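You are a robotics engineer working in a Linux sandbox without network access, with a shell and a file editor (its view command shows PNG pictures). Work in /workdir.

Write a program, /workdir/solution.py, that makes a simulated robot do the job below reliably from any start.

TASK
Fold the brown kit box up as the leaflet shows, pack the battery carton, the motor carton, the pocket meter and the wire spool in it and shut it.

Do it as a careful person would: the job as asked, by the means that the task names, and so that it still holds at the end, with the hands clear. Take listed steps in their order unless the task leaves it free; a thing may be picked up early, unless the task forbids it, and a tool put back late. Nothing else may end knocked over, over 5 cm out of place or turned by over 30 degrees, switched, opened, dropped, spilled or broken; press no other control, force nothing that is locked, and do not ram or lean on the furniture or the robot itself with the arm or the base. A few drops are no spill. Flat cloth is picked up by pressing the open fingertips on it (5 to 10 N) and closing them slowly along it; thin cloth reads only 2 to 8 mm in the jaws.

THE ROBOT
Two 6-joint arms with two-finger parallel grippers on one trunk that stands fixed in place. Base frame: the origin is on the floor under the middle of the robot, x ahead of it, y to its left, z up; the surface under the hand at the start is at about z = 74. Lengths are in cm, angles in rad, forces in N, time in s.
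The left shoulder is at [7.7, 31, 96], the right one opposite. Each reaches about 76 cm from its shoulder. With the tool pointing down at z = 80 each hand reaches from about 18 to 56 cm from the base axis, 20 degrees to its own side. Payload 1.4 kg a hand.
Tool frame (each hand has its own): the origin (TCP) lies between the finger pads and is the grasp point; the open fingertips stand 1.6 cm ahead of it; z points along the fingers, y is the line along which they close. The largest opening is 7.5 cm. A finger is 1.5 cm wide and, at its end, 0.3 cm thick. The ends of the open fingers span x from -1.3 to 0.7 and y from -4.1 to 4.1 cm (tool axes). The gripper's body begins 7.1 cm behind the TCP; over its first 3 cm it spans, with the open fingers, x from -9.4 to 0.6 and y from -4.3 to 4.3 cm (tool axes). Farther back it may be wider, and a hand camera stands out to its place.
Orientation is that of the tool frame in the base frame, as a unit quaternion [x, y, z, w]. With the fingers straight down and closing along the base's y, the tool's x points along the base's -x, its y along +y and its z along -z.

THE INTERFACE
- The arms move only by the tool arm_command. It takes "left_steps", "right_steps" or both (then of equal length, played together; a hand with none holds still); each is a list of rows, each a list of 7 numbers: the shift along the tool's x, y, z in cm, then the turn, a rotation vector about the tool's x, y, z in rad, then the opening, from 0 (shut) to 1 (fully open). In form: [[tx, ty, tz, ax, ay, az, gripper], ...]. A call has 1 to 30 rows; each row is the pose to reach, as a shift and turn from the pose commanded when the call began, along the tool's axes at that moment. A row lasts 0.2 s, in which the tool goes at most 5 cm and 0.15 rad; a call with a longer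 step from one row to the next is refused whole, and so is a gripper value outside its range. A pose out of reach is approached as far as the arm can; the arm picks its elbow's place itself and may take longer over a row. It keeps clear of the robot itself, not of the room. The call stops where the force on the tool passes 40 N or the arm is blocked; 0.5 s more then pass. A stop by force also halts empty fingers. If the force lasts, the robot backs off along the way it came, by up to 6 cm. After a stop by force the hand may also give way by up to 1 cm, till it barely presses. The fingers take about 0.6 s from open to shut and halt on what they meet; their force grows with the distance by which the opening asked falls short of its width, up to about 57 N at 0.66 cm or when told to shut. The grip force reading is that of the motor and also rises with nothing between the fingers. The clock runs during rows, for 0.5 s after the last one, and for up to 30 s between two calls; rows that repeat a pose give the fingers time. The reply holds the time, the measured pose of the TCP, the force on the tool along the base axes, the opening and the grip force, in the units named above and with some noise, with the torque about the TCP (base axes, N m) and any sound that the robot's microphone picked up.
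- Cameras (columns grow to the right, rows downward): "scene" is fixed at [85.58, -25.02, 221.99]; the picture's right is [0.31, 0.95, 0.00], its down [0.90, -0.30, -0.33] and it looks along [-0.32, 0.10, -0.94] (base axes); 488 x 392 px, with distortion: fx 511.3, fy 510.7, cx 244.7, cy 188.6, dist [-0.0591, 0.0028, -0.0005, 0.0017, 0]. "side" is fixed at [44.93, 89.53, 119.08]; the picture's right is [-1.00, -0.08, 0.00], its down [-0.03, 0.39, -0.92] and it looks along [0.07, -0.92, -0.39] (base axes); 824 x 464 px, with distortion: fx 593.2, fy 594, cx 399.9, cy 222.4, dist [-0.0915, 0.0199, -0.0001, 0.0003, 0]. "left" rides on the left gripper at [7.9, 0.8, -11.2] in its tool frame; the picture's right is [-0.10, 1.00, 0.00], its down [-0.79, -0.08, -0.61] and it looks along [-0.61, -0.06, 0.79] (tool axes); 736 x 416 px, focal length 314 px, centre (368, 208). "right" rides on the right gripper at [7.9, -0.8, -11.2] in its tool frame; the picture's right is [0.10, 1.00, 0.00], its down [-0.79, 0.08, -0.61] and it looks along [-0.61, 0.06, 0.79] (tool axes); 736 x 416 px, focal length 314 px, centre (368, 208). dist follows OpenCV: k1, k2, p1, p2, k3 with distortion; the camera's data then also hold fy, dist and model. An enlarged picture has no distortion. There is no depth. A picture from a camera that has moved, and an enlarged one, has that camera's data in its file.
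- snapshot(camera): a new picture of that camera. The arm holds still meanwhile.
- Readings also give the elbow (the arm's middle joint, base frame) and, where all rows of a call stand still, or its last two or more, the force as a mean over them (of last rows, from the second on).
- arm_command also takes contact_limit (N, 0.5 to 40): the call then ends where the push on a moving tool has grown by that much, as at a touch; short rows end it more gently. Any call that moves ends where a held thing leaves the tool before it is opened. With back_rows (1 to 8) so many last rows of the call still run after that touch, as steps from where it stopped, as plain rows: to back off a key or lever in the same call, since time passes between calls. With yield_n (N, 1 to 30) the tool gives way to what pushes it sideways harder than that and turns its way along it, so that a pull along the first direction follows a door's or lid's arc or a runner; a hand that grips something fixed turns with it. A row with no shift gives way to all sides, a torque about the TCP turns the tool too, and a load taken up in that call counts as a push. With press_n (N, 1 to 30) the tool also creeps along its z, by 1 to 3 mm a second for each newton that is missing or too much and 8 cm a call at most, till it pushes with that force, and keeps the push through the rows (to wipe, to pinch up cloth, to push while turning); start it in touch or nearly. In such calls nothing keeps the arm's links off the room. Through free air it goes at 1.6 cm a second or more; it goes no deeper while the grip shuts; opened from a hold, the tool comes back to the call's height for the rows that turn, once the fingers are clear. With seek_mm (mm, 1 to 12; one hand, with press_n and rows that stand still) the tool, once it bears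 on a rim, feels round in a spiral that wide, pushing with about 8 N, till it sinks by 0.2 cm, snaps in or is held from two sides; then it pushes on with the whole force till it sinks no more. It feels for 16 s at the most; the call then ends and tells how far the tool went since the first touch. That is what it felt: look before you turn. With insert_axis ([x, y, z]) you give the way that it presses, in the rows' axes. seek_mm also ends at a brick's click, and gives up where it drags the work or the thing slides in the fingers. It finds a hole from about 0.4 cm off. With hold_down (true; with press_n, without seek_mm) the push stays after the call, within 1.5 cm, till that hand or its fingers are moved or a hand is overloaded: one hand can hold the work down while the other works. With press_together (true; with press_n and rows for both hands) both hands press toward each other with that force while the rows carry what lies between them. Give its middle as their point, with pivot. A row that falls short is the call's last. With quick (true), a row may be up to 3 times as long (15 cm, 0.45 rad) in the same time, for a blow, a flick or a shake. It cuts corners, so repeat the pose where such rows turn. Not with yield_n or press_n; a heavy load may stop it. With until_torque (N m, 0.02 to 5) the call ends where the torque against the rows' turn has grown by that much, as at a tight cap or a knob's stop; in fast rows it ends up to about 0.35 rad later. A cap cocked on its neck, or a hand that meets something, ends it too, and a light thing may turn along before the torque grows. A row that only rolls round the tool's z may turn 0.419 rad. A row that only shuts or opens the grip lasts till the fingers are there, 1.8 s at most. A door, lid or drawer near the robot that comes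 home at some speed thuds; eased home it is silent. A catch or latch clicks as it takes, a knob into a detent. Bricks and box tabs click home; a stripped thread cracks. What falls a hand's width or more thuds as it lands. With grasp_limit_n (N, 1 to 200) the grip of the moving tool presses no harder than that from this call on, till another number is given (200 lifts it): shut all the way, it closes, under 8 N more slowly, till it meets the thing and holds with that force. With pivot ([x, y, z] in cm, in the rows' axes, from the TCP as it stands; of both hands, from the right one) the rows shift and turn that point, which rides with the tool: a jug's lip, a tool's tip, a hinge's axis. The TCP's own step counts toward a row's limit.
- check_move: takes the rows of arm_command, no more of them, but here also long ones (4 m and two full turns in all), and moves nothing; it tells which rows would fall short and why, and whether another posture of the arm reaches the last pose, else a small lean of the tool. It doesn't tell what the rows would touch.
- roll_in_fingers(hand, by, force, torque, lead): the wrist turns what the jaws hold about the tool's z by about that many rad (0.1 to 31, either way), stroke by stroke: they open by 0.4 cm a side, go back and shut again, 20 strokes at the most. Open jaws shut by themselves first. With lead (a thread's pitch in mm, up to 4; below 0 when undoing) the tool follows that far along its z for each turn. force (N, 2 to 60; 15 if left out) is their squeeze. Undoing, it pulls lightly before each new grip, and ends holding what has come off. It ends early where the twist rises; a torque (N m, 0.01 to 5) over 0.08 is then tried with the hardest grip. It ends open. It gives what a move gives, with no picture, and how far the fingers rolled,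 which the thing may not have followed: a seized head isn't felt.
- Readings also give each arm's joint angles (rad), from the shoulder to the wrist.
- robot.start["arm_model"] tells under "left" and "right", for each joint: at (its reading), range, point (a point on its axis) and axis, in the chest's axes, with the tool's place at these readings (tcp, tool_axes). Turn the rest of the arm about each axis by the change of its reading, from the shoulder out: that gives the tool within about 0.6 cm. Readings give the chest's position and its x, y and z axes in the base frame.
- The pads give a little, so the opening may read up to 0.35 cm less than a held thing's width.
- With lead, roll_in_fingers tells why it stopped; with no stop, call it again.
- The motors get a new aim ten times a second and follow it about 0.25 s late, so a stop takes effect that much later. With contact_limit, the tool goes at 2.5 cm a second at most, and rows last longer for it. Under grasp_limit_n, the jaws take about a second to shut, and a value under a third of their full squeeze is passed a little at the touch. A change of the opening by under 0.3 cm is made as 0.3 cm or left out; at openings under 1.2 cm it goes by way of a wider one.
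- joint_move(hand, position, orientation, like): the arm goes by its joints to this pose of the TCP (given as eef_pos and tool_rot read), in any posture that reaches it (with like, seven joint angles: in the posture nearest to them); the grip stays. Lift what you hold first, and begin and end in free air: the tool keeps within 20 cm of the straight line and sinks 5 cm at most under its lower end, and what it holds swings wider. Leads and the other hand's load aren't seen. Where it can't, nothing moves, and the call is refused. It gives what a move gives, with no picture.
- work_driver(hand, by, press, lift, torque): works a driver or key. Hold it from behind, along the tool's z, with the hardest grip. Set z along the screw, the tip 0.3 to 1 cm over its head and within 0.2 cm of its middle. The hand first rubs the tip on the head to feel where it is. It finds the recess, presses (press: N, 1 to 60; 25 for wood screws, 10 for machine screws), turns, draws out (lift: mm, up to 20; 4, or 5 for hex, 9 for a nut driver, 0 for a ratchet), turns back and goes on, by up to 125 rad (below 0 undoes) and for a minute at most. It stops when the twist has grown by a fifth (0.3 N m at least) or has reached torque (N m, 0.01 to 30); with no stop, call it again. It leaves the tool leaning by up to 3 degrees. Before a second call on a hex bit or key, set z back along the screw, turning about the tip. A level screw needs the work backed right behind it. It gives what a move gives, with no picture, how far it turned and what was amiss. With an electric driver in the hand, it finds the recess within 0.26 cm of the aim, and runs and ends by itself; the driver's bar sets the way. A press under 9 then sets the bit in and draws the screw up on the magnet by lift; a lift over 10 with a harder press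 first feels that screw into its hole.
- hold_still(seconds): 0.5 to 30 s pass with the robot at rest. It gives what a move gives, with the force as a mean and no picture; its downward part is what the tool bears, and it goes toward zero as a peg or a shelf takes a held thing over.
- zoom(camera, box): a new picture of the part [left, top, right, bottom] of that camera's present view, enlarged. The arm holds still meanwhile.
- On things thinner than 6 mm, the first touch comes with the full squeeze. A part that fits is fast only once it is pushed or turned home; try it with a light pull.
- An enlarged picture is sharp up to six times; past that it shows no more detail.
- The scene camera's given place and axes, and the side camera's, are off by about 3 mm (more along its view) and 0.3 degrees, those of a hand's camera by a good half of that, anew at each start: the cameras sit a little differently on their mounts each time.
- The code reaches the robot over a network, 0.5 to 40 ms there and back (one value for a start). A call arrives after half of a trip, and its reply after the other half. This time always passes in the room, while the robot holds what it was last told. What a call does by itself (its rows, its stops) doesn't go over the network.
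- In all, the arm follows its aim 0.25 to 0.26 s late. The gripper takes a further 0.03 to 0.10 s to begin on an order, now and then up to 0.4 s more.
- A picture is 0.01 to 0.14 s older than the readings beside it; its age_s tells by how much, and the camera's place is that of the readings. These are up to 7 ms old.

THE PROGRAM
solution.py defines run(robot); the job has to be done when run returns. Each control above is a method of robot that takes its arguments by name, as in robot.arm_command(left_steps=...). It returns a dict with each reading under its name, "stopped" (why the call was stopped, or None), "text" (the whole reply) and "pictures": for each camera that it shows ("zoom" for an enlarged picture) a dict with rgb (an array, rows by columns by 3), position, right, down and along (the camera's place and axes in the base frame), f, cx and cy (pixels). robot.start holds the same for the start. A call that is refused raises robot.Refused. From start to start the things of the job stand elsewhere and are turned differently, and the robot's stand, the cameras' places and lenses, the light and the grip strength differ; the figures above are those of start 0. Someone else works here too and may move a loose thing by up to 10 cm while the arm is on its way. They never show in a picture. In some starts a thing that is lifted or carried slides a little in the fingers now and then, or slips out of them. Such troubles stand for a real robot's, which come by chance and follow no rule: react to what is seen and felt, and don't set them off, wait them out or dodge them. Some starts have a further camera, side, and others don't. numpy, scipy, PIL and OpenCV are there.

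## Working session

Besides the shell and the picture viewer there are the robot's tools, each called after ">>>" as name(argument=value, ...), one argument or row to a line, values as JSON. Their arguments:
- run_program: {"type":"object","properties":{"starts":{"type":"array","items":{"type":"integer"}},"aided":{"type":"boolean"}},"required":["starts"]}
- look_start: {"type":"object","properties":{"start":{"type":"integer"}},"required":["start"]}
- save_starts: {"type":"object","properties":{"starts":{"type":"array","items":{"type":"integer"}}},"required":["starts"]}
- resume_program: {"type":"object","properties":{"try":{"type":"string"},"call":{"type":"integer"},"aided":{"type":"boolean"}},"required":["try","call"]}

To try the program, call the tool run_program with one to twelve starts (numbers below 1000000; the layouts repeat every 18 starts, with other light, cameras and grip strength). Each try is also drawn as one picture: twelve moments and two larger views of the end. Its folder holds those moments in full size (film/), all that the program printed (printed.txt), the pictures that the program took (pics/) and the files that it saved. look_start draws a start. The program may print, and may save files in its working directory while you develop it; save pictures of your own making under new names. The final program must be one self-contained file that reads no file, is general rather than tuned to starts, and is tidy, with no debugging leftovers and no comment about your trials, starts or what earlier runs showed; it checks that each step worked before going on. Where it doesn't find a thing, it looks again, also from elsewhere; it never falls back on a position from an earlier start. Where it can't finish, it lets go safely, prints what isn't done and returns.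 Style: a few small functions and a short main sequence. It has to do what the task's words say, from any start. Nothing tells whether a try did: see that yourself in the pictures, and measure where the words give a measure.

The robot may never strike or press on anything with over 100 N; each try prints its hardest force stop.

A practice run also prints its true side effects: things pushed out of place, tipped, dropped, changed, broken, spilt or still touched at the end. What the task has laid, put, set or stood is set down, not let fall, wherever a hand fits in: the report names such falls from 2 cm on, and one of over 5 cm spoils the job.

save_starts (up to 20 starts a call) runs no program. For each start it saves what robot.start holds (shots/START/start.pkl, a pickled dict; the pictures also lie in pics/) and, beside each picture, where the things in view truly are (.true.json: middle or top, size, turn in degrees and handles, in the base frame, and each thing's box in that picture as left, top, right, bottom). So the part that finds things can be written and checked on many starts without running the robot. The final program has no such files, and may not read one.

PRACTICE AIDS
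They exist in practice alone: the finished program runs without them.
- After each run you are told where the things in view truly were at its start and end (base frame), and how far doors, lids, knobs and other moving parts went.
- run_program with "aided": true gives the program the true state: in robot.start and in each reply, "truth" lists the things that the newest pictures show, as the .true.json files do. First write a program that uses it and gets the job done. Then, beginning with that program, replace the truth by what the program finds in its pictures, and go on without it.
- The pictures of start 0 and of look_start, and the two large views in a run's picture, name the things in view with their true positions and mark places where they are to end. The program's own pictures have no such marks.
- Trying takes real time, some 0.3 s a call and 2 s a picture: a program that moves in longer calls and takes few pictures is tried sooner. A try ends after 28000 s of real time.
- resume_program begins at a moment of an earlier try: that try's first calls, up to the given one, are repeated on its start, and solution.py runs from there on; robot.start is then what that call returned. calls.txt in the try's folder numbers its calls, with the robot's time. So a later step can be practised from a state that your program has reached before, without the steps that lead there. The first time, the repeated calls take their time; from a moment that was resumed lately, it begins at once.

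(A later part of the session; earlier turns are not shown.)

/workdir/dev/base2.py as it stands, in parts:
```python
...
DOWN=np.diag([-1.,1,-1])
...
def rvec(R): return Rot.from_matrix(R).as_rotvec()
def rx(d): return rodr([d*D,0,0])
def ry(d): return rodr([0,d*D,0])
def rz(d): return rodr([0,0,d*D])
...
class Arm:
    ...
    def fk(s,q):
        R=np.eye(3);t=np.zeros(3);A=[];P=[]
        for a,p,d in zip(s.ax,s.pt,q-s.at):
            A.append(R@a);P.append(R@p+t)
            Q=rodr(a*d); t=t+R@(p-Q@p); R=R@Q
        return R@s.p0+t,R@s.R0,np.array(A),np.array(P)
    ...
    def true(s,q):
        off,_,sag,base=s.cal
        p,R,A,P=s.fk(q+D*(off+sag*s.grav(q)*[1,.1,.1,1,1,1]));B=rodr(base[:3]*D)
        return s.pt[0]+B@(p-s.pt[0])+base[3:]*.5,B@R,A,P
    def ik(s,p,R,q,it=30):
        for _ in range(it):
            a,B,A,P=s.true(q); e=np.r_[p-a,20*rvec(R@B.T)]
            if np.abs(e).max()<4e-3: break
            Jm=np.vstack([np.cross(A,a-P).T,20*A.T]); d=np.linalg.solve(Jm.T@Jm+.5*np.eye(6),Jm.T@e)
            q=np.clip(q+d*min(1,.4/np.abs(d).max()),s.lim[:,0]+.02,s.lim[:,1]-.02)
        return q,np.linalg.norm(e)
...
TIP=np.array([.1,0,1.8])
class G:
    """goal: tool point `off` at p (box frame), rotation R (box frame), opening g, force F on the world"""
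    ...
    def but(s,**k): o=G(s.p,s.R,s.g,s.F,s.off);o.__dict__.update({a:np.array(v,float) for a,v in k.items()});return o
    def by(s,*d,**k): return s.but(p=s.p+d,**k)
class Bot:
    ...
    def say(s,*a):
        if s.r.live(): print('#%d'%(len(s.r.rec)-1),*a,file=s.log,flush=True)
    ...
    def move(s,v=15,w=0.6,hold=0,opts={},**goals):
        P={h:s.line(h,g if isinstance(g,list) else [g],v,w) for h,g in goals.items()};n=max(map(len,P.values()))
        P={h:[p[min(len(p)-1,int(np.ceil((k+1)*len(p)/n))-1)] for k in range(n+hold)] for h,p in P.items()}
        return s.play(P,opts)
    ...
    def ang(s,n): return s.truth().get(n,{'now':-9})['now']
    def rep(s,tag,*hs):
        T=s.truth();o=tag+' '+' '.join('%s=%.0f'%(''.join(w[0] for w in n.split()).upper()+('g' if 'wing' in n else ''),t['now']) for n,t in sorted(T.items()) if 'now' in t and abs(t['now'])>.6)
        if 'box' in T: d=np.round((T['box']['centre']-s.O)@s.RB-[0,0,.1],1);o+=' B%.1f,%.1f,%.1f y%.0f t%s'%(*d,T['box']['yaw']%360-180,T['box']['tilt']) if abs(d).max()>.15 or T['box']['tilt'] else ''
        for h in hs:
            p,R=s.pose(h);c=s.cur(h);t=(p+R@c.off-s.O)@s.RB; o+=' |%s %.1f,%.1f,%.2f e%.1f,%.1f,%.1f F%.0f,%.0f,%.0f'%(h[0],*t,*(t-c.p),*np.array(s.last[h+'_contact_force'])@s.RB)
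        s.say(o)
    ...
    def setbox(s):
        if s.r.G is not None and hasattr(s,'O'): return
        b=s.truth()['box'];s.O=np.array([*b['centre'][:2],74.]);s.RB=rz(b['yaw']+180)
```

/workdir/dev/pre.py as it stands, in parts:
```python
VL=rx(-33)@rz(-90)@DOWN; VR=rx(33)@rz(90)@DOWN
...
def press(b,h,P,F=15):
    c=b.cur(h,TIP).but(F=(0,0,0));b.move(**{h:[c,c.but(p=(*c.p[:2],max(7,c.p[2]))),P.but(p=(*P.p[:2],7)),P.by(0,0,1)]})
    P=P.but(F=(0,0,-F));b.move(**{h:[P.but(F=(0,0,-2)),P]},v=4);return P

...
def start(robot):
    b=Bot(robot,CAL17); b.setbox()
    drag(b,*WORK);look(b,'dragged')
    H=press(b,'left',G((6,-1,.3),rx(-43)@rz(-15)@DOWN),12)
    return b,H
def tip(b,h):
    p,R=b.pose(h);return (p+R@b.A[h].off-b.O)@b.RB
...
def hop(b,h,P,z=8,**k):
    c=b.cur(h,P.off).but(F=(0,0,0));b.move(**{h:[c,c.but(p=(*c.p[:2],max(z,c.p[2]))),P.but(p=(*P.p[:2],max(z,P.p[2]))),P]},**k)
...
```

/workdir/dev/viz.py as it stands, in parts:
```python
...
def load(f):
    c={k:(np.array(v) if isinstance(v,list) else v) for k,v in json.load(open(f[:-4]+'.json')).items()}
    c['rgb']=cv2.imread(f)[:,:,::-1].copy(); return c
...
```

>>> resume_program(
  try="020_start17",
  call=12,
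  aided=true,
)

```text
start 17: the program ran to its end; ended at 151 s after 58 calls; force stops 0; side effects: none; picture: runs/028_start17/film.png
truly, at the start (base frame, cm): brown kit box middle [40.8, 5.0, 74.1], turned -178.0 degrees; battery carton middle [63.6, 24.4, 74.8], turned -121.0 degrees; brown kit box inside top [40.9, 4.9, 74.3], turned -178.0 degrees; motor carton middle [29.4, 28.1, 75.1], turned -89.0 degrees; pocket meter middle [60.7, 7.6, 75.0], turned 176.0 degrees; wire spool middle [37.8, 31.6, 75.0], turned 59.0 degrees; brown kit box right back ear middle [30.1, -6.8, 74.1], turned to 0.0 degrees (shut 90.0, open 0.0); brown kit box right side middle [29.8, 4.7, 74.1], turned to 0.0 degrees (shut 90.0, open 0.0); brown kit box right front ear middle [29.5, 16.5, 74.1], turned to -0.0 degrees (shut 90.0, open 0.0); brown kit box inner wall middle [40.4, 22.0, 74.1], turned to 0.0 degrees (shut 90.0, open 0.0); brown kit box wall top middle [40.5, 19.3, 74.1], turned to -0.0 degrees (shut 90.0, open 0.0); brown kit box front wall middle [40.5, 16.6, 74.1], turned to -0.0 degrees (shut 90.0, open 0.0); brown kit box back wall middle [41.2, -6.5, 74.1], turned to -0.0 degrees (shut 90.0, open 0.0); brown kit box right lid wing middle [31.4, -18.2, 74.1], turned to 0.0 degrees (shut 90.0, open 0.0); brown kit box lid middle [41.5, -17.6, 74.1], turned to 0.0 degrees (shut 90.0, open 0.0); brown kit box left front ear middle [51.6, 17.1, 74.1], turned to -0.0 degrees (shut 90.0, open 0.0)
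truly, at the end (base frame, cm): brown kit box middle [40.9, -3.2, 74.1], turned -179.0 degrees; battery carton middle [63.6, 24.4, 74.8], turned -121.0 degrees; brown kit box inside top [40.9, -3.4, 74.3], turned -179.0 degrees; motor carton middle [29.4, 28.1, 75.1], turned -89.0 degrees; pocket meter middle [60.7, 7.6, 75.0], turned 176.0 degrees; wire spool middle [37.8, 31.6, 75.0], turned 59.0 degrees; brown kit box lid flap middle [41.8, -36.4, 74.1], turned to 0.0 degrees (shut 90.0, open 0.0); brown kit box inner wall middle [40.5, 13.8, 74.2], turned to -0.0 degrees (shut 90.0, open 0.0); brown kit box wall top middle [40.6, 11.1, 74.2], turned to -0.0 degrees (shut 90.0, open 0.0); brown kit box right front ear middle [29.6, 8.2, 74.2], turned to 0.0 degrees (shut 90.0, open 0.0); brown kit box front wall middle [40.6, 8.4, 74.2], turned to 0.2 degrees (shut 90.0, open 0.0); brown kit box right lid wing middle [31.4, -26.4, 74.2], turned to 0.1 degrees (shut 90.0, open 0.0); brown kit box lid middle [41.5, -25.8, 74.1], turned to -0.0 degrees (shut 90.0, open 0.0); brown kit box left front ear middle [51.7, 8.7, 74.9], turned to 14.8 degrees (shut 90.0, open 0.0); brown kit box left lid wing middle [51.6, -25.9, 74.2], turned to 0.1 degrees (shut 90.0, open 0.0); brown kit box right side middle [29.9, -3.5, 74.2], turned to 0.1 degrees (shut 90.0, open 0.0)
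truly, parts that move: brown kit box right back ear turns from 90 (shut) to 0 (open) degrees: 0 at the start, 0 to 0.4 on the way, 0.4 at the end; brown kit box right side turns from 90 (shut) to 0 (open) degrees: 0 at the start, 0 to 0.2 on the way, 0.1 at the end; brown kit box right front ear turns from 90 (shut) to 0 (open) degrees: -0 at the start, -0 to -0 on the way, 0 at the end; brown kit box inner wall turns from 90 (shut) to 0 (open) degrees: 0 at the start, 0 to 0 on the way, -0 at the end; brown kit box wall top turns from 90 (shut) to 0 (open) degrees: -0 at the start, -0 to -0 on the way, -0 at the end; brown kit box front wall turns from 90 (shut) to 0 (open) degrees: -0 at the start, -0 to 0.3 on the way, 0.2 at the end; brown kit box back wall turns from 90 (shut) to 0 (open) degrees: -0 at the start, -0 to -0 on the way, 0 at the end; brown kit box right lid wing turns from 90 (shut) to 0 (open) degrees: 0 at the start, 0 to 0.1 on the way, 0.1 at the end
```

```bash
cd /workdir; ./L
```

```text
/workdir/runs/028_start17
#18 push  |l -10.3,14.2,0.63 e0.3,-0.6,0.3 F2,0,-0
#19 lift  |l -10.3,13.2,3.77 e0.3,-0.5,-0.1 F2,-0,-1
#20 rel 
#26 earpush  |l -8.8,9.7,2.53 e4.9,-2.6,2.4 F1,-0,-1
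#27 t10  |l -8.4,9.5,3.29 e5.1,-2.8,2.4 F1,-1,-0
#28 t20  |l -7.9,9.6,4.01 e5.2,-2.7,2.4 F0,-2,-5
#29 t35  |l -7.1,9.6,5.06 e5.3,-2.7,2.5 F-1,0,-0
#30 t50  |l -6.1,9.7,5.78 e5.2,-2.6,2.5 F-1,-1,-1
#31 rel 
#33 e60  |l -6.6,5.0,5.63 e4.9,-2.0,2.3 F-1,0,-3 |r 3.6,3.8,0.14 e-0.4,-0.2,-0.2 F1,-1,14
#34 e90  |l -2.7,4.8,7.15 e6.4,-2.2,3.1 F-0,0,-0 |r 3.5,3.8,0.14 e-0.5,-0.2,-0.2 F5,-2,13
#35 e110  |l -1.2,5.4,6.49 e6.5,-1.6,2.5 F1,-2,-2 |r 3.5,3.8,0.12 e-0.5,-0.2,-0.2 F5,-2,13
#36 e130  |l -1.1,6.7,4.35 e5.4,-0.3,0.9 F2,-3,-2 |r 3.4,3.8,0.12 e-0.6,-0.2,-0.2 F6,-1,14
#37 e155  |l -3.7,8.9,0.43 e1.6,1.9,-1.8 F-5,2,2 |r 3.5,3.9,0.13 e-0.5,-0.1,-0.2 F1,-2,14
#38 held 
#39 rel 
#45 push  |l 10.4,14.5,0.33 e-0.2,-0.4,-0.0 F-0,3,1
#46 lift  |l 9.6,12.6,3.23 e-1.0,-1.0,-0.6 F0,1,-0
#47 rel 
#53 earpush  |l 13.2,12.1,0.15 e-0.5,-0.2,0.0 F5,2,1
#54 t10 LFE=2 LS=1 |l 13.3,12.0,0.50 e-0.3,-0.3,-0.3 F4,2,0
#55 t20 LFE=10 LS=5 |l 13.2,11.9,1.36 e0.0,-0.4,-0.2 F8,1,-1
#56 t35 LFE=23 LS=9 |l 12.8,11.7,2.57 e0.4,-0.6,0.0 F8,1,-1
#57 t50 LFE=40 LS=13 B0.1,0.2,-0.0 y2 t0 |l 12.3,11.3,3.76 e0.9,-1.0,0.5 F8,0,2
#58 rel LFE=15 B0.2,0.2,-0.0 y2 t0
#60 e60 LFE=15 B0.2,0.2,-0.0 y2 t0 |l 6.2,6.7,2.10 e-5.3,-0.3,-1.2 F4,-2,-0 |r -3.5,3.7,0.38 e-0.0,-0.3,0.1 F-5,-0,14
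#61 e90 LFE=15 B0.3,0.3,-0.0 y2 t0 |l 2.4,6.9,2.62 e-6.7,-0.1,-1.4 F2,-1,-1 |r -3.4,3.7,0.37 e0.1,-0.3,0.1 F-6,-2,13
#62 e110 LFE=15 B0.4,0.3,-0.0 y2 t0 |l -1.0,7.6,1.51 e-8.8,0.6,-2.4 F2,-0,-3 |r -3.3,3.7,0.36 e0.2,-0.3,0.1 F-6,-2,13
#63 e130 LFE=15 B0.4,0.3,-0.0 y2 t0 |l -2.5,8.3,0.44 e-9.0,1.3,-3.0 F3,-1,1 |r -3.3,3.7,0.38 e0.2,-0.3,0.1 F-7,-2,14
#64 e155 LFE=15 B0.4,0.3,-0.0 y2 t0 |l -2.5,8.4,0.25 e-7.8,1.4,-1.9 F4,-1,10 |r -3.3,3.7,0.35 e0.2,-0.3,0.0 F-4,-0,13
#65 held LFE=15 B0.4,0.3,-0.0 y2 t0
#66 rel LFE=15 B0.5,0.3,-0.0 y1 t0
#70 sides LFE=15 B0.5,0.3,-0.0 y1 t0
```

```bash
cd /workdir; cut -c1-140 runs/019*/log.txt | tail -32; cat dev/e12.py | tail -14; ls runs/028*/film
```

```text
#7 dragged  B0.9,4.3,0.1 y0 t0
#12 near push  B0.9,4.3,-0.0 y0 t0 |r -11.9,-4.1,0.09 e1.5,0.9,-0.0 F-7,0,-0
#13 lift  B0.9,4.3,-0.0 y0 t0 |r -8.0,-2.1,1.92 e5.3,2.9,0.8 F-0,1,-1
#14 lift  B0.9,4.3,-0.0 y0 t0 |r -7.5,-2.0,2.99 e5.3,3.0,0.5 F-1,0,-1
#15 rel  B0.9,4.3,-0.0 y0 t0
#16 t70  B0.9,4.3,-0.0 y0 t0 |r -10.3,-5.1,3.37 e-0.1,-0.1,-0.0 F-0,-1,-0
#17 rel  B0.9,4.3,-0.0 y0 t0
#18 t90  B0.9,4.3,-0.0 y0 t0 |r -8.7,-4.9,3.75 e-0.0,0.1,0.0 F-1,-1,-1
#19 rel  B0.9,4.3,-0.0 y0 t0
#20 t105  B0.9,4.3,-0.0 y0 t0 |r -7.8,-5.0,3.77 e0.0,0.0,0.2 F-1,-1,1
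#21 rel  B0.9,4.3,-0.0 y0 t0
#28 far push  B0.9,4.3,-0.0 y0 t0 |r 10.3,-4.7,0.27 e-3.1,0.3,0.2 F-4,-3,4
#29 lift  B1.0,4.3,-0.0 y0 t0 |r 7.9,-5.0,0.39 e-5.4,0.0,-0.7 F4,2,1
#30 lift  B1.0,4.3,-0.0 y0 t0 |r 7.0,-4.9,0.55 e-5.8,0.1,-1.9 F2,0,-1
#31 rel  B1.0,4.3,-0.0 y0 t0
#32 t105  B1.0,4.3,-0.0 y0 t0 |r 7.8,-5.2,3.40 e-0.1,-0.2,-0.2 F2,1,0
#33 rel  B1.0,4.3,-0.0 y0 t0
#37 sides  B1.1,4.2,-0.0 y0 t0
    N=9
    go(P.but(F=(N,0,-1)),'push',left=H.but(F=(-.6*N,0,-16)))
    for t in(2,4,7,10,15,20,25,30):
        c,s=np.cos(t*D),np.sin(t*D);T=min(2,t*.3)
        go(P.by(4.8*(1-c),0,4.8*s,F=(N*c+T*s,0,T*c-N*s)),'t%d'%t)
    robot.snapshot(camera='right')
    go(P.by(-.7,0,2.3),'rel',left=H.but(F=(0,0,-16)))
    if b.ang('right side')<5 and not hasattr(robot,"G"): return
    Q=G((-8.65,0,0),rx(20)@ry(-15)@rz(90)@DOWN);b.move(right=[P.by(-1.5,0,2),Q.by(-6.3,0,2),Q.by(-6,0,.6)])
    pol=lambda t,r=3.3:Q.by(-r*np.cos(t*D)-.45*np.sin(t*D),0,max(.5,.14+r*np.sin(t*D)-.45*np.cos(t*D)))
    for t in(60,90,110,130,150):
        b.move(right=[pol(u) for u in range(20,t+1,10)],hold=2,v=6);b.rep('t%d'%t,'right')
        b.move(right=[pol(u) for u in range(t,19,-10)],v=8);b.rep('rel')
    b.last=robot.hold_still(seconds=10);b.rep('10s');robot.snapshot(camera='right')
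00_21s.png
01_32s.png
02_43s.png
03_57s.png
04_69s.png
05_82s.png
06_90s.png
07_103s.png
08_118s.png
09_131s.png
10_150s.png
11_151s.png
```

```bash
cd /workdir; cut -c1-170 runs/018*/log.txt | tail -22; python3 -c "
import sys;sys.path.insert(0,'dev')
from viz import *
ims=[cv2.imread(f)[100:330,180:520] for f in sorted(glob.glob('runs/028*/film/*.png'))[1:10]]
cv2.imwrite('tmp/a.png',cv2.resize(np.vstack([np.hstack(ims[k:k+3]) for k in (0,3,6)]),None,fx=1.3,fy=1.3,interpolation=cv2.INTER_CUBIC))"
```

```text
 (0.52 0.35 0.0 0.0) (0.83 0.43 0.0 0.0) (1.02 0.46 0.0 0.0)
straight0  |r 2.8,-35.0,0.16 e-0.2,0.3,0.0 F-2,-3,1
 (0.28 0.16 0.5 0.0) (0.27 0.25 0.6 0.0) (0.26 0.31 0.6 0.0) (1.83 0.69 0.6 0.0)
a56  |r -0.1,-34.7,0.53 e-0.1,0.6,0.1 F1,-5,-0
 (0.58 0.62 1.0 0.0) (0.58 0.62 1.0 0.0) (0.58 0.62 1.7 0.0) (0.61 0.92 5.5 0.0) (0.62 0.89 5.5 0.0) (0.61 1.06 7.5 0.0)
t15  |r -0.4,-33.8,2.07 e-0.4,1.3,0.6 F-2,1,-1
t25  |r -0.4,-33.4,2.88 e-0.4,1.5,0.8 F0,-1,-0
t35  |r -0.4,-32.9,3.53 e-0.4,1.6,0.8 F3,-2,-2
rel 
t60  |r -0.2,-33.1,2.30 e-0.2,-0.2,-0.1 F2,-1,-1
rel 
t90  |r -0.0,-31.8,2.78 e-0.0,-0.2,-0.2 F2,-1,-0
rel 
t110  |r -0.1,-30.7,2.69 e-0.1,-0.1,-0.2 F2,-1,-1
rel 
t130  |r -0.1,-29.9,2.33 e-0.1,-0.2,-0.1 F1,-1,-1
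rel 
t150  |r 0.1,-29.3,1.93 e0.1,-0.3,0.1 F-0,-0,2
rel 
t170  |r 0.1,-28.8,1.16 e0.1,-0.2,0.2 F-0,0,1
rel 
10s 
```

View /workdir/tmp/a.png

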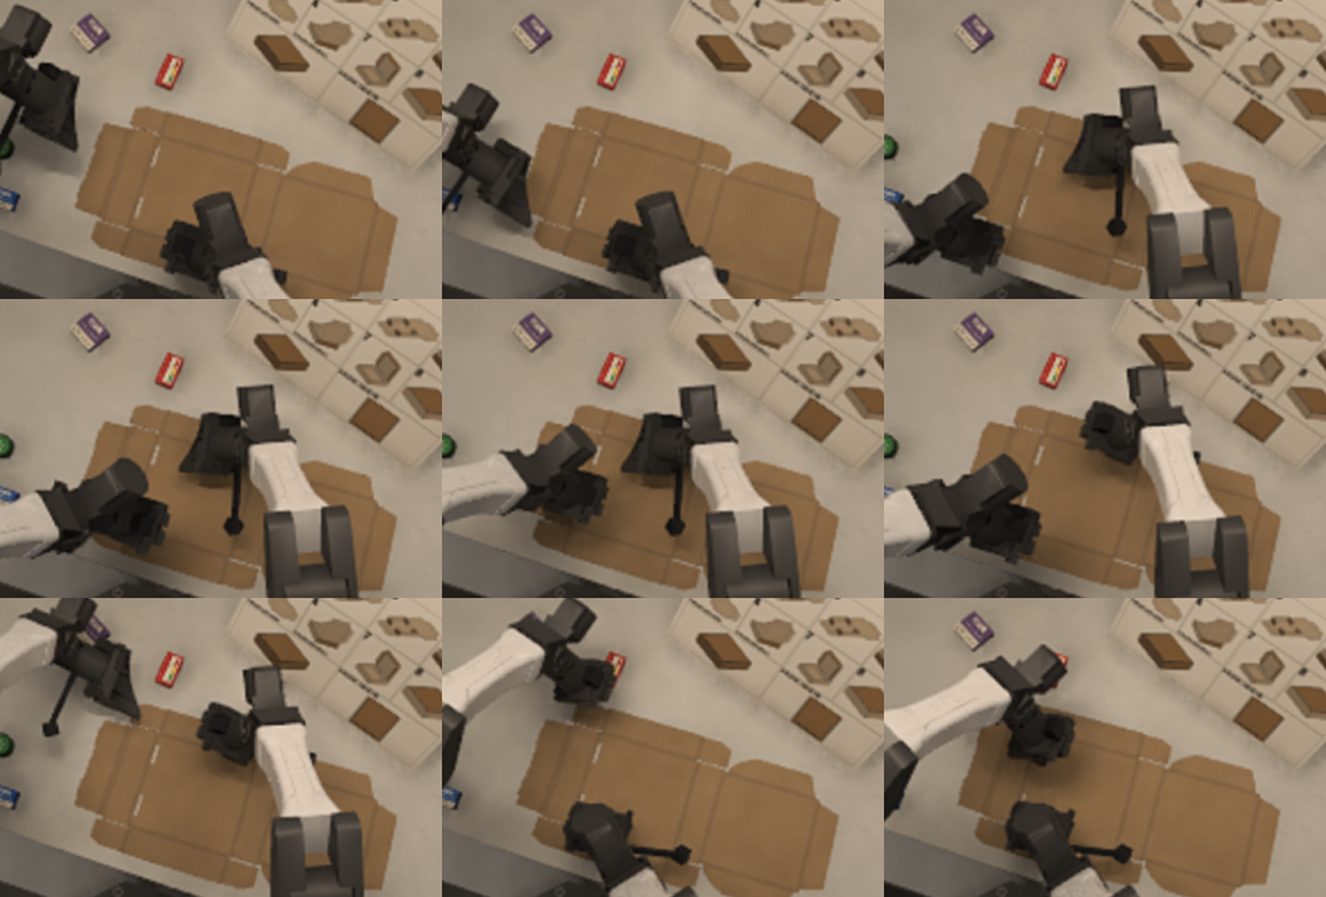

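```bash
cd /workdir; for r in 008 009 010 011 012; do echo "== $r"; (cat runs/${r}*/log.txt 2>/dev/null || cat runs/${r}*/printed.txt) | grep -n "BW=\|back wall" | cut -c1-170 | head -24; done; grep -l "55" dev/e[3-8].py
```

```text
== 008
== 009
== 010
8:z1.5 BW=0.2 L=0.7 B0.4,-0.6,-0.0 y-178 t0 |r 0.12,-34.10,2.48 e0.09,-1.59,-0.80 F1,-7,-2
9:z2.0 BW=0.6 L=1.1 B0.4,-0.6,-0.0 y-178 t0 |r 0.13,-34.07,2.79 e0.10,-1.56,-0.98 F-1,-4,-1
10:z2.5 BW=1.1 L=1.8 B0.4,-0.6,-0.0 y-178 t0 |r 0.15,-34.01,3.36 e0.13,-1.50,-0.92 F3,-6,-2
11:a10 BW=1.9 L=4.5 LF=1.4 B0.5,-0.6,-0.0 y-178 t0 |r 0.33,-33.75,4.79 e0.28,-2.29,-0.95 F-1,-8,0
12:a15 BW=3.4 L=7.8 LF=2.6 B0.5,-0.5,-0.0 y-178 t0 |r 0.39,-33.36,6.76 e0.34,-2.29,-0.93 F1,-9,0
13:a20 BW=5.2 L=10.9 LF=3.9 B0.5,-0.5,-0.0 y-178 t0 |r 0.36,-32.87,8.73 e0.31,-2.35,-0.87 F-1,-7,1
14:a30 BW=7.0 L=19.3 LF=5.2 B0.5,-0.5,-0.0 y-178 t0 |r 0.33,-31.41,12.40 e0.29,-2.42,-0.82 F-1,-7,2
17:a60 BW=3.5 L=61.4 LF=4.7 B0.5,-0.5,-0.0 y-178 t0 |r 0.23,-21.60,21.90 e0.21,-0.39,0.14 F3,-2,1
18:a70 BW=7.6 L=67.6 LF=4.1 B0.5,-0.5,-0.0 y-178 t0 |r 0.20,-18.06,23.50 e0.19,-0.17,0.05 F2,-1,1
19:a60 BW=3.6 L=63.1 LF=3.4 B0.5,-0.5,-0.0 y-178 t0 |r 0.08,-21.18,22.12 e0.07,0.03,0.36 F-1,1,0
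== 011
== 012
dev/e4.py
```

```bash
cd /workdir; cat > dev/g6.py <<'E'
def main(robot):
    b,H=start(robot)
    hop(b,'left',G((12,20,10),VL));s=1
    H=press(b,'right',G((-3.5,4,.3),rx(33)@ry(-28)@rz(100)@DOWN),14);b.setbox()
    hinge=np.array([s*8.65,4,.14]);u=lambda t:np.array([s*np.cos(t*D),0,np.sin(t*D)])
    for a,c,N in((33,0,7),(33,0,10),(33,8,7),(33,8,10),(15,0,8),(43,8,10),(33,-8,8),(33,8,13)):
        P=G(hinge+5.1*u(0),ry(c)@rx(-a)@rz(-90)@DOWN)
        b.move(left=[P.by(s*1,0,4),P.by(s*1,0,1)]);b.move(left=[P.by(s*.7,0,0,F=-Z),P.but(F=-3*s*X-1.5*Z)],v=3,hold=1)
        b.move(left=P.but(F=-N*s*X-1.5*Z),right=H.but(F=H.F+.6*N*s*X),hold=1);b.rep('a%d c%d N%d'%(a,c,N),'left')
        for t in(2,4,6,8,11,14,17):
            b.move(left=P.but(p=hinge+4.8*u(t)+.3*s*X,F=-N*u(t)+t*.27*u(t+90)),hold=1)
            p=tip(b,'left');b.log.write(' (%.2f %.2f %.1f)'%(p[0]-13.45,p[2],b.ang('left side')))
            if abs(p[0])<12.3 and b.r.G is None: break
        b.say('')
        b.move(left=[P.by(1.5,0,2),P.by(1.5,0,4)],right=H)
        if b.ang('left side')>1.5: b.rep('rest')
E
./mk g6 17 020 12
```

```text
    ~~~~~~^^^^^^^^^^^^^^^^^^^^^^^^^^^^^^^^^^^^
  File "/workdir/solution.py", line 77, in move
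    return s.play(P,opts)
           ~~~~~~^^^^^^^^
  File "/workdir/solution.py", line 85, in play
    if e>.3: raise RuntimeError(f'IK short {h} {e:.2f} {A.q} at {g.p}')
             ^^^^^^^^^^^^^^^^^^^^^^^^^^^^^^^^^^^^^^^^^^^^^^^^^^^^^^^^^^
RuntimeError: IK short left 1.84 [ 0.52  1.46  0.17  1.23  1.04 -1.07] at [14.75  4.    4.14]
```

```bash
cd /workdir; sed -i 's/hinge=np.array(\[s\*8.65,4,.14\])/hinge=np.array([s*8.65,7.5,.14])/; s/G((-3.5,4,.3)/G((-3.5,7,.3)/; s/((33,0,7),.*(33,8,13)):/((33,0,7),(33,0,10),(43,8,7),(43,8,10),(43,0,8),(20,-8,8),(33,-8,8),(38,5,13)):/' dev/g6.py; ./mk g6 17 020 12
```

```text
L body [44.  2. 83.  2.] R body [33. -1. 82.  2.]
arm-arm min 8.0 at call 95; calls under: []
plateL min 12.1 at call 11; calls under: []
plateR min 2.9 at call 15; calls under: []
tableL min -4.1 at call 12; calls under: [12 13 29 51 62 84 95]
tableR min -3.7 at call 15; calls under: [ 2  3  4  5 15 16 17 18 19 20 21 22]
```

>>> resume_program(
  try="020_start17",
  call=12,
  aided=true,
)

```text
start 17: the program ran to its end; ended at 123 s after 83 calls; force stops 0; side effects: kit box left side is still touched; picture: runs/029_start17/film.png
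truly, at the start (base frame, cm): brown kit box middle [40.8, 5.0, 74.1], turned -178.0 degrees; battery carton middle [63.6, 24.4, 74.8], turned -121.0 degrees; brown kit box inside top [40.9, 4.9, 74.3], turned -178.0 degrees; motor carton middle [29.4, 28.1, 75.1], turned -89.0 degrees; pocket meter middle [60.7, 7.6, 75.0], turned 176.0 degrees; wire spool middle [37.8, 31.6, 75.0], turned 59.0 degrees; brown kit box right back ear middle [30.1, -6.8, 74.1], turned to 0.0 degrees (shut 90.0, open 0.0); brown kit box right side middle [29.8, 4.7, 74.1], turned to 0.0 degrees (shut 90.0, open 0.0); brown kit box right front ear middle [29.5, 16.5, 74.1], turned to -0.0 degrees (shut 90.0, open 0.0); brown kit box inner wall middle [40.4, 22.0, 74.1], turned to 0.0 degrees (shut 90.0, open 0.0); brown kit box wall top middle [40.5, 19.3, 74.1], turned to -0.0 degrees (shut 90.0, open 0.0); brown kit box front wall middle [40.5, 16.6, 74.1], turned to -0.0 degrees (shut 90.0, open 0.0); brown kit box back wall middle [41.2, -6.5, 74.1], turned to -0.0 degrees (shut 90.0, open 0.0); brown kit box right lid wing middle [31.4, -18.2, 74.1], turned to 0.0 degrees (shut 90.0, open 0.0); brown kit box lid middle [41.5, -17.6, 74.1], turned to 0.0 degrees (shut 90.0, open 0.0); brown kit box left front ear middle [51.6, 17.1, 74.1], turned to -0.0 degrees (shut 90.0, open 0.0)
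truly, at the end (base frame, cm): brown kit box middle [40.4, -3.4, 74.2], turned -178.0 degrees; battery carton middle [63.6, 24.4, 74.8], turned -121.0 degrees; brown kit box inside top [40.4, -3.6, 74.3], turned -178.0 degrees; motor carton middle [29.4, 28.1, 75.1], turned -89.0 degrees; pocket meter middle [60.7, 7.6, 75.0], turned 176.0 degrees; wire spool middle [37.8, 31.6, 75.0], turned 59.0 degrees; brown kit box left front ear middle [51.1, 8.6, 74.2], turned to 0.0 degrees (shut 90.0, open 0.0); brown kit box front wall middle [40.1, 8.1, 74.2], turned to 0.2 degrees (shut 90.0, open 0.0); brown kit box right front ear middle [29.0, 8.0, 74.2], turned to 0.0 degrees (shut 90.0, open 0.0); brown kit box left side middle [51.5, -3.1, 74.2], turned to 0.0 degrees (shut 90.0, open 0.0); brown kit box wall top middle [40.0, 10.9, 74.2], turned to -0.0 degrees (shut 90.0, open 0.0); brown kit box right side middle [29.3, -3.7, 74.2], turned to 0.2 degrees (shut 90.0, open 0.0); brown kit box inner wall middle [39.9, 13.6, 74.2], turned to -0.0 degrees (shut 90.0, open 0.0); brown kit box back wall middle [40.7, -15.0, 74.1], turned to -0.0 degrees (shut 90.0, open 0.0); brown kit box right back ear middle [29.7, -15.3, 74.2], turned to 0.2 degrees (shut 90.0, open 0.0); brown kit box left back ear middle [51.7, -14.6, 74.2], turned to 0.2 degrees (shut 90.0, open 0.0)
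truly, parts that move: brown kit box right back ear turns from 90 (shut) to 0 (open) degrees: 0 at the start, 0 to 0.2 on the way, 0.2 at the end; brown kit box right side turns from 90 (shut) to 0 (open) degrees: 0 at the start, 0 to 0.2 on the way, 0.2 at the end; brown kit box right front ear turns from 90 (shut) to 0 (open) degrees: -0 at the start, -0 to -0 on the way, 0 at the end; brown kit box inner wall turns from 90 (shut) to 0 (open) degrees: 0 at the start, 0 to 0 on the way, -0 at the end; brown kit box wall top turns from 90 (shut) to 0 (open) degrees: -0 at the start, -0 to -0 on the way, -0 at the end; brown kit box front wall turns from 90 (shut) to 0 (open) degrees: -0 at the start, -0 to 0.3 on the way, 0.2 at the end; brown kit box back wall turns from 90 (shut) to 0 (open) degrees: -0 at the start, -0 to -0 on the way, -0 at the end; brown kit box right lid wing turns from 90 (shut) to 0 (open) degrees: 0 at the start, 0 to 0.1 on the way, 0.1 at the end
ERR short
```

```bash
cd /workdir; ./L
```

```text
/workdir/runs/029_start17
#18 a33 c0 N7  |l 13.3,7.4,0.20 e-0.4,-0.1,0.1 F6,-1,2
 (-0.18 0.19 0.2) (-0.15 0.24 0.6) (-0.20 0.34 2.3) (-0.14 0.49 3.4) (-0.24 0.69 5.9) (-0.21 0.93 8.5) (-0.21 1.22 10.2)#25 
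#29 a33 c0 N10  |l 13.2,7.2,0.12 e-0.6,-0.3,-0.0 F9,-0,1
 (-0.34 0.15 0.8) (-0.27 0.28 0.7) (-0.27 0.28 0.8) (-0.23 0.48 1.6) (-0.32 0.68 5.2) (-0.32 0.83 6.5) (-0.45 1.26 12.6)#36 
#40 a43 c8 N7  |l 13.4,7.2,0.35 e-0.4,-0.3,0.2 F10,-1,1
 (-0.01 0.44 -0.0) (-0.03 0.39 0.6) (0.01 0.49 0.7) (-0.08 0.53 1.4) (-0.05 0.82 4.1) (-0.17 1.14 8.0) (-5.43 1.40 -0.0)#47 
#51 a43 c8 N10  |l 13.3,7.2,0.25 e-0.5,-0.3,0.1 F7,-0,3
 (-0.16 0.31 0.2) (-0.16 0.40 0.3) (-0.13 0.50 1.4) (-0.11 0.60 1.9) (-0.14 0.85 4.8) (-0.24 1.15 9.1) (-0.23 1.19 9.3)#58 
#62 a43 c0 N8  |l 13.3,7.4,0.29 e-0.5,-0.1,0.2 F7,0,2
 (-0.25 0.38 1.3) (-0.25 0.38 1.5) (-0.15 0.47 2.2) (-0.21 0.47 2.2) (-0.19 0.73 4.5) (-0.23 0.96 7.4) (-0.20 1.27 10.1)#69 
#73 a20 c-8 N8  |l 13.2,7.4,-0.01 e-0.5,-0.1,-0.1 F9,-1,2
 (-0.19 0.20 1.9) (-0.22 0.28 2.5) (-0.23 0.27 2.6) (-0.16 0.47 4.0) (-0.24 0.60 6.1) (-0.29 0.76 8.8) (-0.34 1.21 13.1)#80 
#84 a33 c-8 N8  |l 13.1,7.3,0.13 e-0.6,-0.2,-0.0 F8,0,3
 (-0.31 0.12 0.0) (-0.20 0.32 1.0) (-0.26 0.36 1.8) (-0.28 0.58 4.1) (-0.29 0.66 5.7) (-0.28 0.97 7.3) (-0.37 1.13 10.7)#91 
#95 !! ['stops so far: 1', 'stopped in row 4 (left hand): the arm was blocked (hand on something outside); the commanded pose is now the measured one'] stopped in row 4 (left hand): the arm was blocked (hand on something outside); the commanded pose is now the measured one
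ERR short
```

```bash
cd /workdir; cat > dev/g7.py <<'E'
def err(b,h):
    A=b.A[h];q=np.array(b.last[h+'_joint angles'])[J];(p,R),(p0,R0)=A.fk(A.qc)[:2],A.fk(q)[:2]
    return 'err %.1f rot %.2f dq %s'%(np.linalg.norm(p-p0),np.linalg.norm(rvec(R.T@R0)),A.qc-q)
def main(robot):
    b,H=start(robot)
    hop(b,'left',G((12,20,10),VL));s=1
    H=press(b,'right',G((-3.5,7,.3),rx(33)@ry(-28)@rz(100)@DOWN),14);b.setbox()
    hinge=np.array([s*8.65,7.5,.14]);u=lambda t:np.array([s*np.cos(t*D),0,np.sin(t*D)])
    P=G(hinge+5.1*u(0),ry(-8)@VL)
    b.move(left=[P.by(s*1,0,4),P.by(s*1,0,1)]);b.move(left=[P.by(s*.7,0,0,F=-Z),P.but(F=-3*s*X-1.5*Z)],v=3,hold=1)
    N=9
    b.move(left=P.but(F=-N*s*X-1.5*Z),right=H.but(F=H.F+.6*N*s*X),hold=1)
    for t in(4,8,12,16,20,25,30,35,40,50,60,70,80,90,100):
        T=min(t*.36,4.5+(t-12)*.07);n=N*np.clip((70-t)/50,0.2,1)
        F=-n*u(t)+T*u(t+90)
        b.move(left=P.but(p=hinge+4.8*u(t)+.1*s*X,F=F),right=H.but(F=H.F-.6*F*[1,1,0]),hold=4);b.rep('t%d %s %s'%(t,F,err(b,'left')),'left')
        if tip(b,'left')[0]<P.p[0]-4.8*(1-np.cos(t*D))-3.5 and b.r.G is None: break
E
./mk g7 17 029 15; sed -n 14,20p runs/029*/calls.txt
```

```text
L body [36. -1. 88.  2.] R wrist [30. -2. 90.  3.]
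arm-arm min 1.4 at call 33; calls under: [33]
plateL min 12.1 at call 11; calls under: []
plateR min 2.9 at call 15; calls under: []
tableL min -4.1 at call 12; calls under: [12 13 18]
tableR min -3.7 at call 15; calls under: [ 2  3  4  5 15 16 17 18 19 20 21 22]
14 31.8 s arm_command
15 33.4 s arm_command
16 35.1 s arm_command
17 36.7 s arm_command
18 37.8 s arm_command
19 38.8 s arm_command
20 39.7 s arm_command
```

>>> resume_program(
  try="029_start17",
  call=15,
  aided=true,
)

```text
start 17: the program ran to its end; ended at 49 s after 10 calls; force stops 0; side effects: kit box is still touched; picture: runs/030_start17/film.png
truly, at the start (base frame, cm): brown kit box middle [40.8, 5.0, 74.1], turned -178.0 degrees; battery carton middle [63.6, 24.4, 74.8], turned -121.0 degrees; brown kit box inside top [40.9, 4.9, 74.3], turned -178.0 degrees; motor carton middle [29.4, 28.1, 75.1], turned -89.0 degrees; pocket meter middle [60.7, 7.6, 75.0], turned 176.0 degrees; wire spool middle [37.8, 31.6, 75.0], turned 59.0 degrees; brown kit box right back ear middle [30.1, -6.8, 74.1], turned to 0.0 degrees (shut 90.0, open 0.0); brown kit box right side middle [29.8, 4.7, 74.1], turned to 0.0 degrees (shut 90.0, open 0.0); brown kit box right front ear middle [29.5, 16.5, 74.1], turned to -0.0 degrees (shut 90.0, open 0.0); brown kit box inner wall middle [40.4, 22.0, 74.1], turned to 0.0 degrees (shut 90.0, open 0.0); brown kit box wall top middle [40.5, 19.3, 74.1], turned to -0.0 degrees (shut 90.0, open 0.0); brown kit box front wall middle [40.5, 16.6, 74.1], turned to -0.0 degrees (shut 90.0, open 0.0); brown kit box back wall middle [41.2, -6.5, 74.1], turned to -0.0 degrees (shut 90.0, open 0.0); brown kit box right lid wing middle [31.4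, -18.2, 74.1], turned to 0.0 degrees (shut 90.0, open 0.0); brown kit box lid middle [41.5, -17.6, 74.1], turned to 0.0 degrees (shut 90.0, open 0.0); brown kit box left front ear middle [51.6, 17.1, 74.1], turned to -0.0 degrees (shut 90.0, open 0.0)
truly, at the end (base frame, cm): brown kit box middle [40.4, -3.5, 74.1], turned -178.0 degrees; battery carton middle [63.6, 24.4, 74.8], turned -121.0 degrees; brown kit box inside top [40.4, -3.7, 74.3], turned -178.0 degrees; motor carton middle [29.4, 28.1, 75.1], turned -89.0 degrees; pocket meter middle [60.7, 7.6, 75.0], turned 176.0 degrees; wire spool middle [37.8, 31.6, 75.0], turned 59.0 degrees; brown kit box left front ear middle [51.1, 8.5, 74.2], turned to -0.0 degrees (shut 90.0, open 0.0); brown kit box front wall middle [40.1, 8.0, 74.2], turned to 0.2 degrees (shut 90.0, open 0.0); brown kit box right front ear middle [29.0, 7.9, 74.2], turned to 0.0 degrees (shut 90.0, open 0.0); brown kit box wall top middle [40.0, 10.8, 74.2], turned to 0.0 degrees (shut 90.0, open 0.0); brown kit box right side middle [29.3, -3.8, 74.2], turned to 0.2 degrees (shut 90.0, open 0.0); brown kit box left side middle [51.4, -3.2, 74.2], turned to 1.6 degrees (shut 90.0, open 0.0); brown kit box inner wall middle [39.9, 13.5, 74.2], turned to -0.0 degrees (shut 90.0, open 0.0); brown kit box back wall middle [40.7, -15.1, 74.1], turned to 0.0 degrees (shut 90.0, open 0.0); brown kit box right back ear middle [29.6, -15.3, 74.2], turned to 0.2 degrees (shut 90.0, open 0.0); brown kit box left back ear middle [51.7, -14.8, 74.2], turned to 0.2 degrees (shut 90.0, open 0.0)
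truly, parts that move: brown kit box right back ear turns from 90 (shut) to 0 (open) degrees: 0 at the start, 0 to 0.2 on the way, 0.2 at the end; brown kit box right side turns from 90 (shut) to 0 (open) degrees: 0 at the start, 0 to 0.2 on the way, 0.2 at the end; brown kit box right front ear turns from 90 (shut) to 0 (open) degrees: -0 at the start, -0 to -0 on the way, 0 at the end; brown kit box inner wall turns from 90 (shut) to 0 (open) degrees: 0 at the start, 0 to 0 on the way, -0 at the end; brown kit box wall top turns from 90 (shut) to 0 (open) degrees: -0 at the start, -0 to -0 on the way, 0 at the end; brown kit box front wall turns from 90 (shut) to 0 (open) degrees: -0 at the start, -0 to 0.3 on the way, 0.2 at the end; brown kit box back wall turns from 90 (shut) to 0 (open) degrees: -0 at the start, -0 to -0 on the way, 0 at the end; brown kit box right lid wing turns from 90 (shut) to 0 (open) degrees: 0 at the start, 0 to 0.1 on the way, 0.1 at the end
```

```bash
cd /workdir; ./L
```

```text
/workdir/runs/030_start17
#19 t4 [-9.08  0.    0.81] err 7.2 rot 0.26 dq [ 0.03  0.01  0.04  0.19 -0.06  0.04]  |l 13.2,7.3,0.25 e-0.3,-0.2,-0.2 F9,0,-2
#20 t8 [-9.31  0.    1.6 ] err 6.9 rot 0.26 dq [ 0.03  0.01  0.03  0.19 -0.07  0.04] LS=4 |l 13.1,7.2,0.54 e-0.4,-0.3,-0.3 F9,-0,-3
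#21 t12 [-9.7   0.    2.35] err 6.9 rot 0.26 dq [ 0.03  0.    0.03  0.19 -0.08  0.04] LS=8 |l 13.1,7.3,0.91 e-0.3,-0.2,-0.2 F9,-1,-2
#22 t16 [-9.97  0.    2.11] err 7.2 rot 0.27 dq [ 0.03 -0.    0.04  0.19 -0.08  0.05] LS=10 |l 13.1,7.3,1.11 e-0.3,-0.2,-0.4 F9,-0,-2
#23 t20 [-10.19   0.     1.68] err 7.6 rot 0.29 dq [ 0.03  0.    0.03  0.21 -0.08  0.04] LS=13 |l 13.0,7.4,1.36 e-0.2,-0.1,-0.4 F11,-1,-3
#24 t25 [-9.63  0.    1.48] err 7.3 rot 0.28 dq [ 0.03  0.    0.03  0.21 -0.09  0.05] LS=16 |l 13.0,7.4,1.57 e-0.1,-0.1,-0.6 F12,-1,-3
#25 t30 [-9.12  0.    1.39] err 0.5 rot 0.02 dq [ 0.    0.   -0.01  0.01 -0.01  0.  ] LS=2 |l 6.1,7.9,0.55 e-6.8,0.4,-2.0 F-1,1,-1
```

```bash
cd /workdir; cat > dev/comp.py <<'E'
exec(open('/workdir/dev/base2.py').read())
st=pickle.load(open('/workdir/shots/17/start.pkl','rb'))
A={h:Arm(st['arm_model'],h,np.zeros((4,6))) for h in('left','right')}
def sol(h,p,R):
    a=A[h];p=np.array(p,float);best=None
    for q0 in ([0,1,1.2,1,1.5,0],[0,1,1.2,1,1.5,1.5],[0,1,1.2,1,1.5,-1.5]):
        q,e=a.ik(p-R@TIP,R,np.array(q0,float),60)
        if e<.1: break
    _,_,ax,pt=a.true(q);Jm=np.cross(ax,p-pt).T/100
    return q,e,Jm@np.diag(1/K)@Jm.T*100
if __name__=='__main__':
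  for h,p,F in(('left',(46,2,78.5),(-14,0,0)),('left',(28.5,2,78.5),(14,0,0)),('right',(34,0,74.3),(10,0,-14)),('right',(41,0,74.3),(-10,0,-14))):
    print(h,p,F)
    for a in(20,33,45,58):
        o=''
        for c in(-45,-30,-15,0,15):
            s=-1 if h=='left' else 1;R=ry(c)@rx(s*a)@rz(s*90)@DOWN
            q,e,C=sol(h,p,R)
            if e>.1: R=ry(c)@rx(s*a)@DOWN;q,e,C=sol(h,p,R)
            o+=' %5.1f'%np.linalg.norm(C@F) if e<.1 else '     -'
        print(a,o)
E
python3 dev/comp.py; grep -n "16\|H=\|hold" dev/e10.py | head -3; cat runs/016*/calls.txt; python3 - <<'E'
import pickle
r=pickle.load(open('/workdir/runs/029_start17/rec.pkl','rb'));print(r[-1]['text'][:900])
E
```

```text
left (46, 2, 78.5) (-14, 0, 0)
20    9.0  11.0  12.2  12.2  11.0
33   10.1  11.9  12.7  12.6  11.3
45   10.6  12.0  12.6  12.2  10.9
58   10.5  11.5  11.8  11.3  10.1
left (28.5, 2, 78.5) (14, 0, 0)
20    5.4   7.6   9.6  10.8  10.8
33    6.2   8.5  10.5  11.5  11.2
45    7.2   9.4  11.0  11.6  11.2
58    9.8   9.8  10.9  11.2  10.7
right (34, 0, 74.3) (10, 0, -14)
20    5.4   4.3   3.9   5.6   8.0
33    7.3   6.0   5.1   5.9   7.7
45    8.6   7.1   6.0   6.4   7.6
58    7.3   7.6   6.7   6.9   7.6
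right (41, 0, 74.3) (-10, 0, -14)
20   16.4  17.4  16.7  14.3  10.9
33   18.9  19.6  18.5  15.9  12.4
45   20.1  20.3  19.0  16.4  13.3
58   19.5  19.2  18.0  15.8  13.3
3:    H=G((0,-25,.35),rx(-38)@rz(-20)@DOWN)
7:    b.move(left=[H,H.but(F=(0,0,-13))],v=5,hold=1);b.rep('hold','left');b.setbox();robot.snapshot(camera='scene')
10:        b.move(right=[P.by(0,-1,2.5),P.by(0,-.5,.5)]);b.move(right=[P.by(0,-.5,0,F=(0,0,-1)),P.by(0,0,0,F=(0,2,-1))],v=2,hold=1)
1 3.4 s arm_command
2 7.4 s arm_command
3 10.8 s arm_command
time_s: 122.8
left_eef_pos: [55.39, 3.15, 76.42]
left_tool_rot: [0.704, 0.629, -0.213, 0.252]
left_contact_force: [-2.5, 1.8, -0.3]
left_moment: [0.08, -0.17, -0.04]
left_finger_gap: 0.0
left_finger_force: 42.2
left_joint angles: [0.389, 1.155, 0.0, 0.955, 0.719, 0.965, -1.196]
left_elbow: [30.21, 20.08, 106.69]
right_eef_pos: [36.43, 2.84, 75.57]
right_tool_rot: [0.681, -0.639, -0.011, -0.356]
right_contact_force: [-0.2, 0.0, -0.3]
right_moment: [0.15, 0.0, 0.04]
right_finger_gap: 0.0
right_finger_force: 38.6
right_joint angles: [0.904, 0.648, 0.0, 2.182, -0.417, 1.611, -0.744]
right_elbow: [17.11, -15.9, 116.99]
left joints allow a turn about the tool's z of: [0.873, -0.873]
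right joints allow a turn about the tool's z of: [2.967, -1.222]
chest position: [0.0, -0.0, 95.99]
chest axes: [[1.0, 0.0, 0.0], [0.0, 1.0, 0.0], [0.0, 0.0, 1.0]]
stops so far: 1
stopped in row 4 (left hand): the 
```

```bash
cd /workdir; cat >> dev/pre.py <<'E'
def err(b,h):
    A=b.A[h];q=np.array(b.last[h+'_joint angles'])[J];(p,R),(p0,R0)=A.fk(A.qc)[:2],A.fk(q)[:2]
    return 'err %.1f rot %.2f dq %s'%(np.linalg.norm(p-p0),np.linalg.norm(rvec(R.T@R0)),A.qc-q)
E
cat > dev/g8.py <<'E'
def main(robot):
    b,H=start(robot)
    hop(b,'left',G((0,25,12),DOWN))
    for tag,P,d in(('vert',G((8,0,.3),DOWN),(0,0,-1)),('tilt',G((-8,-20,.3),rx(50)@DOWN),(0,0,-1)),('pull',G((0,-15,.3),DOWN),(-.7,0,-.7))):
        hop(b,'right',P.by(0,0,1));b.move(right=P.but(F=(0,0,-4)),v=3);last=''
        for F in np.arange(8,39,1.5):
            try: b.move(right=P.but(F=np.array(d)*F),hold=2)
            except RuntimeError: b.say(tag,last,'stopped at',F);break
            last='%.1f '%F+err(b,'right')+str(b.last['right_contact_force'])
        else: b.say(tag,'no stop',last)
        b.A['right'].F=np.zeros(3)
        b.move(right=P.by(0,0,4))
E
./mk g8 17 020 12
```

```text
L finger [ 39.  20. 102.   1.] R wrist [ 44.   2. 104.   3.]
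arm-arm min 13.9 at call 1; calls under: []
plateL min 12.1 at call 11; calls under: []
plateR min 1.9 at call 84; calls under: []
tableL min -4.1 at call 12; calls under: [12 13]
tableR min -9.4 at call 36; calls under: [ 2  3  4  5 16 17 18 19 20 21 22 23]
```

>>> resume_program(
  try="020_start17",
  call=12,
  aided=false,
)

```text
start 17: the program ran to its end; ended at 26 s after 1 calls; force stops 0; side effects: none; picture: runs/031_start17/film.png
truly, at the start (base frame, cm): brown kit box middle [40.8, 5.0, 74.1], turned -178.0 degrees; battery carton middle [63.6, 24.4, 74.8], turned -121.0 degrees; brown kit box inside top [40.9, 4.9, 74.3], turned -178.0 degrees; motor carton middle [29.4, 28.1, 75.1], turned -89.0 degrees; pocket meter middle [60.7, 7.6, 75.0], turned 176.0 degrees; wire spool middle [37.8, 31.6, 75.0], turned 59.0 degrees; brown kit box right back ear middle [30.1, -6.8, 74.1], turned to 0.0 degrees (shut 90.0, open 0.0); brown kit box right side middle [29.8, 4.7, 74.1], turned to 0.0 degrees (shut 90.0, open 0.0); brown kit box right front ear middle [29.5, 16.5, 74.1], turned to -0.0 degrees (shut 90.0, open 0.0); brown kit box inner wall middle [40.4, 22.0, 74.1], turned to 0.0 degrees (shut 90.0, open 0.0); brown kit box wall top middle [40.5, 19.3, 74.1], turned to -0.0 degrees (shut 90.0, open 0.0); brown kit box front wall middle [40.5, 16.6, 74.1], turned to -0.0 degrees (shut 90.0, open 0.0); brown kit box back wall middle [41.2, -6.5, 74.1], turned to -0.0 degrees (shut 90.0, open 0.0); brown kit box right lid wing middle [31.4, -18.2, 74.1], turned to 0.0 degrees (shut 90.0, open 0.0); brown kit box lid middle [41.5, -17.6, 74.1], turned to 0.0 degrees (shut 90.0, open 0.0); brown kit box left front ear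 middle [51.6, 17.1, 74.1], turned to -0.0 degrees (shut 90.0, open 0.0)
truly, at the end (base frame, cm): brown kit box middle [40.3, -3.6, 74.1], turned -179.0 degrees; battery carton middle [63.6, 24.4, 74.8], turned -121.0 degrees; brown kit box inside top [40.3, -3.8, 74.3], turned -179.0 degrees; motor carton middle [29.4, 28.1, 75.1], turned -89.0 degrees; pocket meter middle [60.7, 7.6, 75.0], turned 176.0 degrees; wire spool middle [37.8, 31.6, 75.0], turned 59.0 degrees; brown kit box inner wall middle [40.0, 13.4, 74.2], turned to -0.0 degrees (shut 90.0, open 0.0); brown kit box wall top middle [40.0, 10.7, 74.2], turned to 0.0 degrees (shut 90.0, open 0.0); brown kit box front wall middle [40.1, 8.0, 74.2], turned to 0.3 degrees (shut 90.0, open 0.0); brown kit box left front ear middle [51.1, 8.3, 74.2], turned to -0.0 degrees (shut 90.0, open 0.0); brown kit box right front ear middle [29.0, 7.9, 74.2], turned to -0.0 degrees (shut 90.0, open 0.0); brown kit box lid flap middle [40.9, -36.8, 74.1], turned to -0.0 degrees (shut 90.0, open 0.0); brown kit box right lid wing middle [30.7, -26.8, 74.2], turned to 0.1 degrees (shut 90.0, open 0.0); brown kit box lid middle [40.7, -26.2, 74.1], turned to -0.0 degrees (shut 90.0, open 0.0); brown kit box left side middle [51.4, -3.4, 74.2], turned to 0.2 degrees (shut 90.0, open 0.0); brown kit box right side middle [29.2, -3.8, 74.2], turned to 0.2 degrees (shut 90.0, open 0.0)
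truly, parts that move: brown kit box right back ear turns from 90 (shut) to 0 (open) degrees: 0 at the start, 0 to 0.2 on the way, 0.2 at the end; brown kit box right side turns from 90 (shut) to 0 (open) degrees: 0 at the start, 0 to 0.2 on the way, 0.2 at the end; brown kit box right front ear turns from 90 (shut) to 0 (open) degrees: -0 at the start, -0 to -0 on the way, -0 at the end; brown kit box inner wall turns from 90 (shut) to 0 (open) degrees: 0 at the start, 0 to 0 on the way, -0 at the end; brown kit box wall top turns from 90 (shut) to 0 (open) degrees: -0 at the start, -0 to -0 on the way, 0 at the end; brown kit box front wall turns from 90 (shut) to 0 (open) degrees: -0 at the start, -0 to 0.3 on the way, 0.3 at the end; brown kit box back wall turns from 90 (shut) to 0 (open) degrees: -0 at the start, -0 to -0 on the way, 0 at the end; brown kit box right lid wing turns from 90 (shut) to 0 (open) degrees: 0 at the start, 0 to 0.1 on the way, 0.1 at the end
ERR IK short right 2.45 [0.46 1.32 0.27 1.52 1.54 0.43] at [ 7.   -2.6   8.47]
```

```bash
cd /workdir; ./L
```

```text
/workdir/runs/031_start17
ERR IK short right 2.45 [0.46 1.32 0.27 1.52 1.54 0.43] at [ 7.   -2.6   8.47]
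```

```bash
cd /workdir; sed -i "s/G((8,0,.3),DOWN)/G((4,-3,.3),DOWN)/" dev/g8.py; ./mk g8 17 020 12 | head -3
```

```text
L finger [ 39.  20. 102.   1.] R wrist [ 44.   2. 104.   3.]
arm-arm min 13.9 at call 1; calls under: []
plateL min 12.1 at call 11; calls under: []
```

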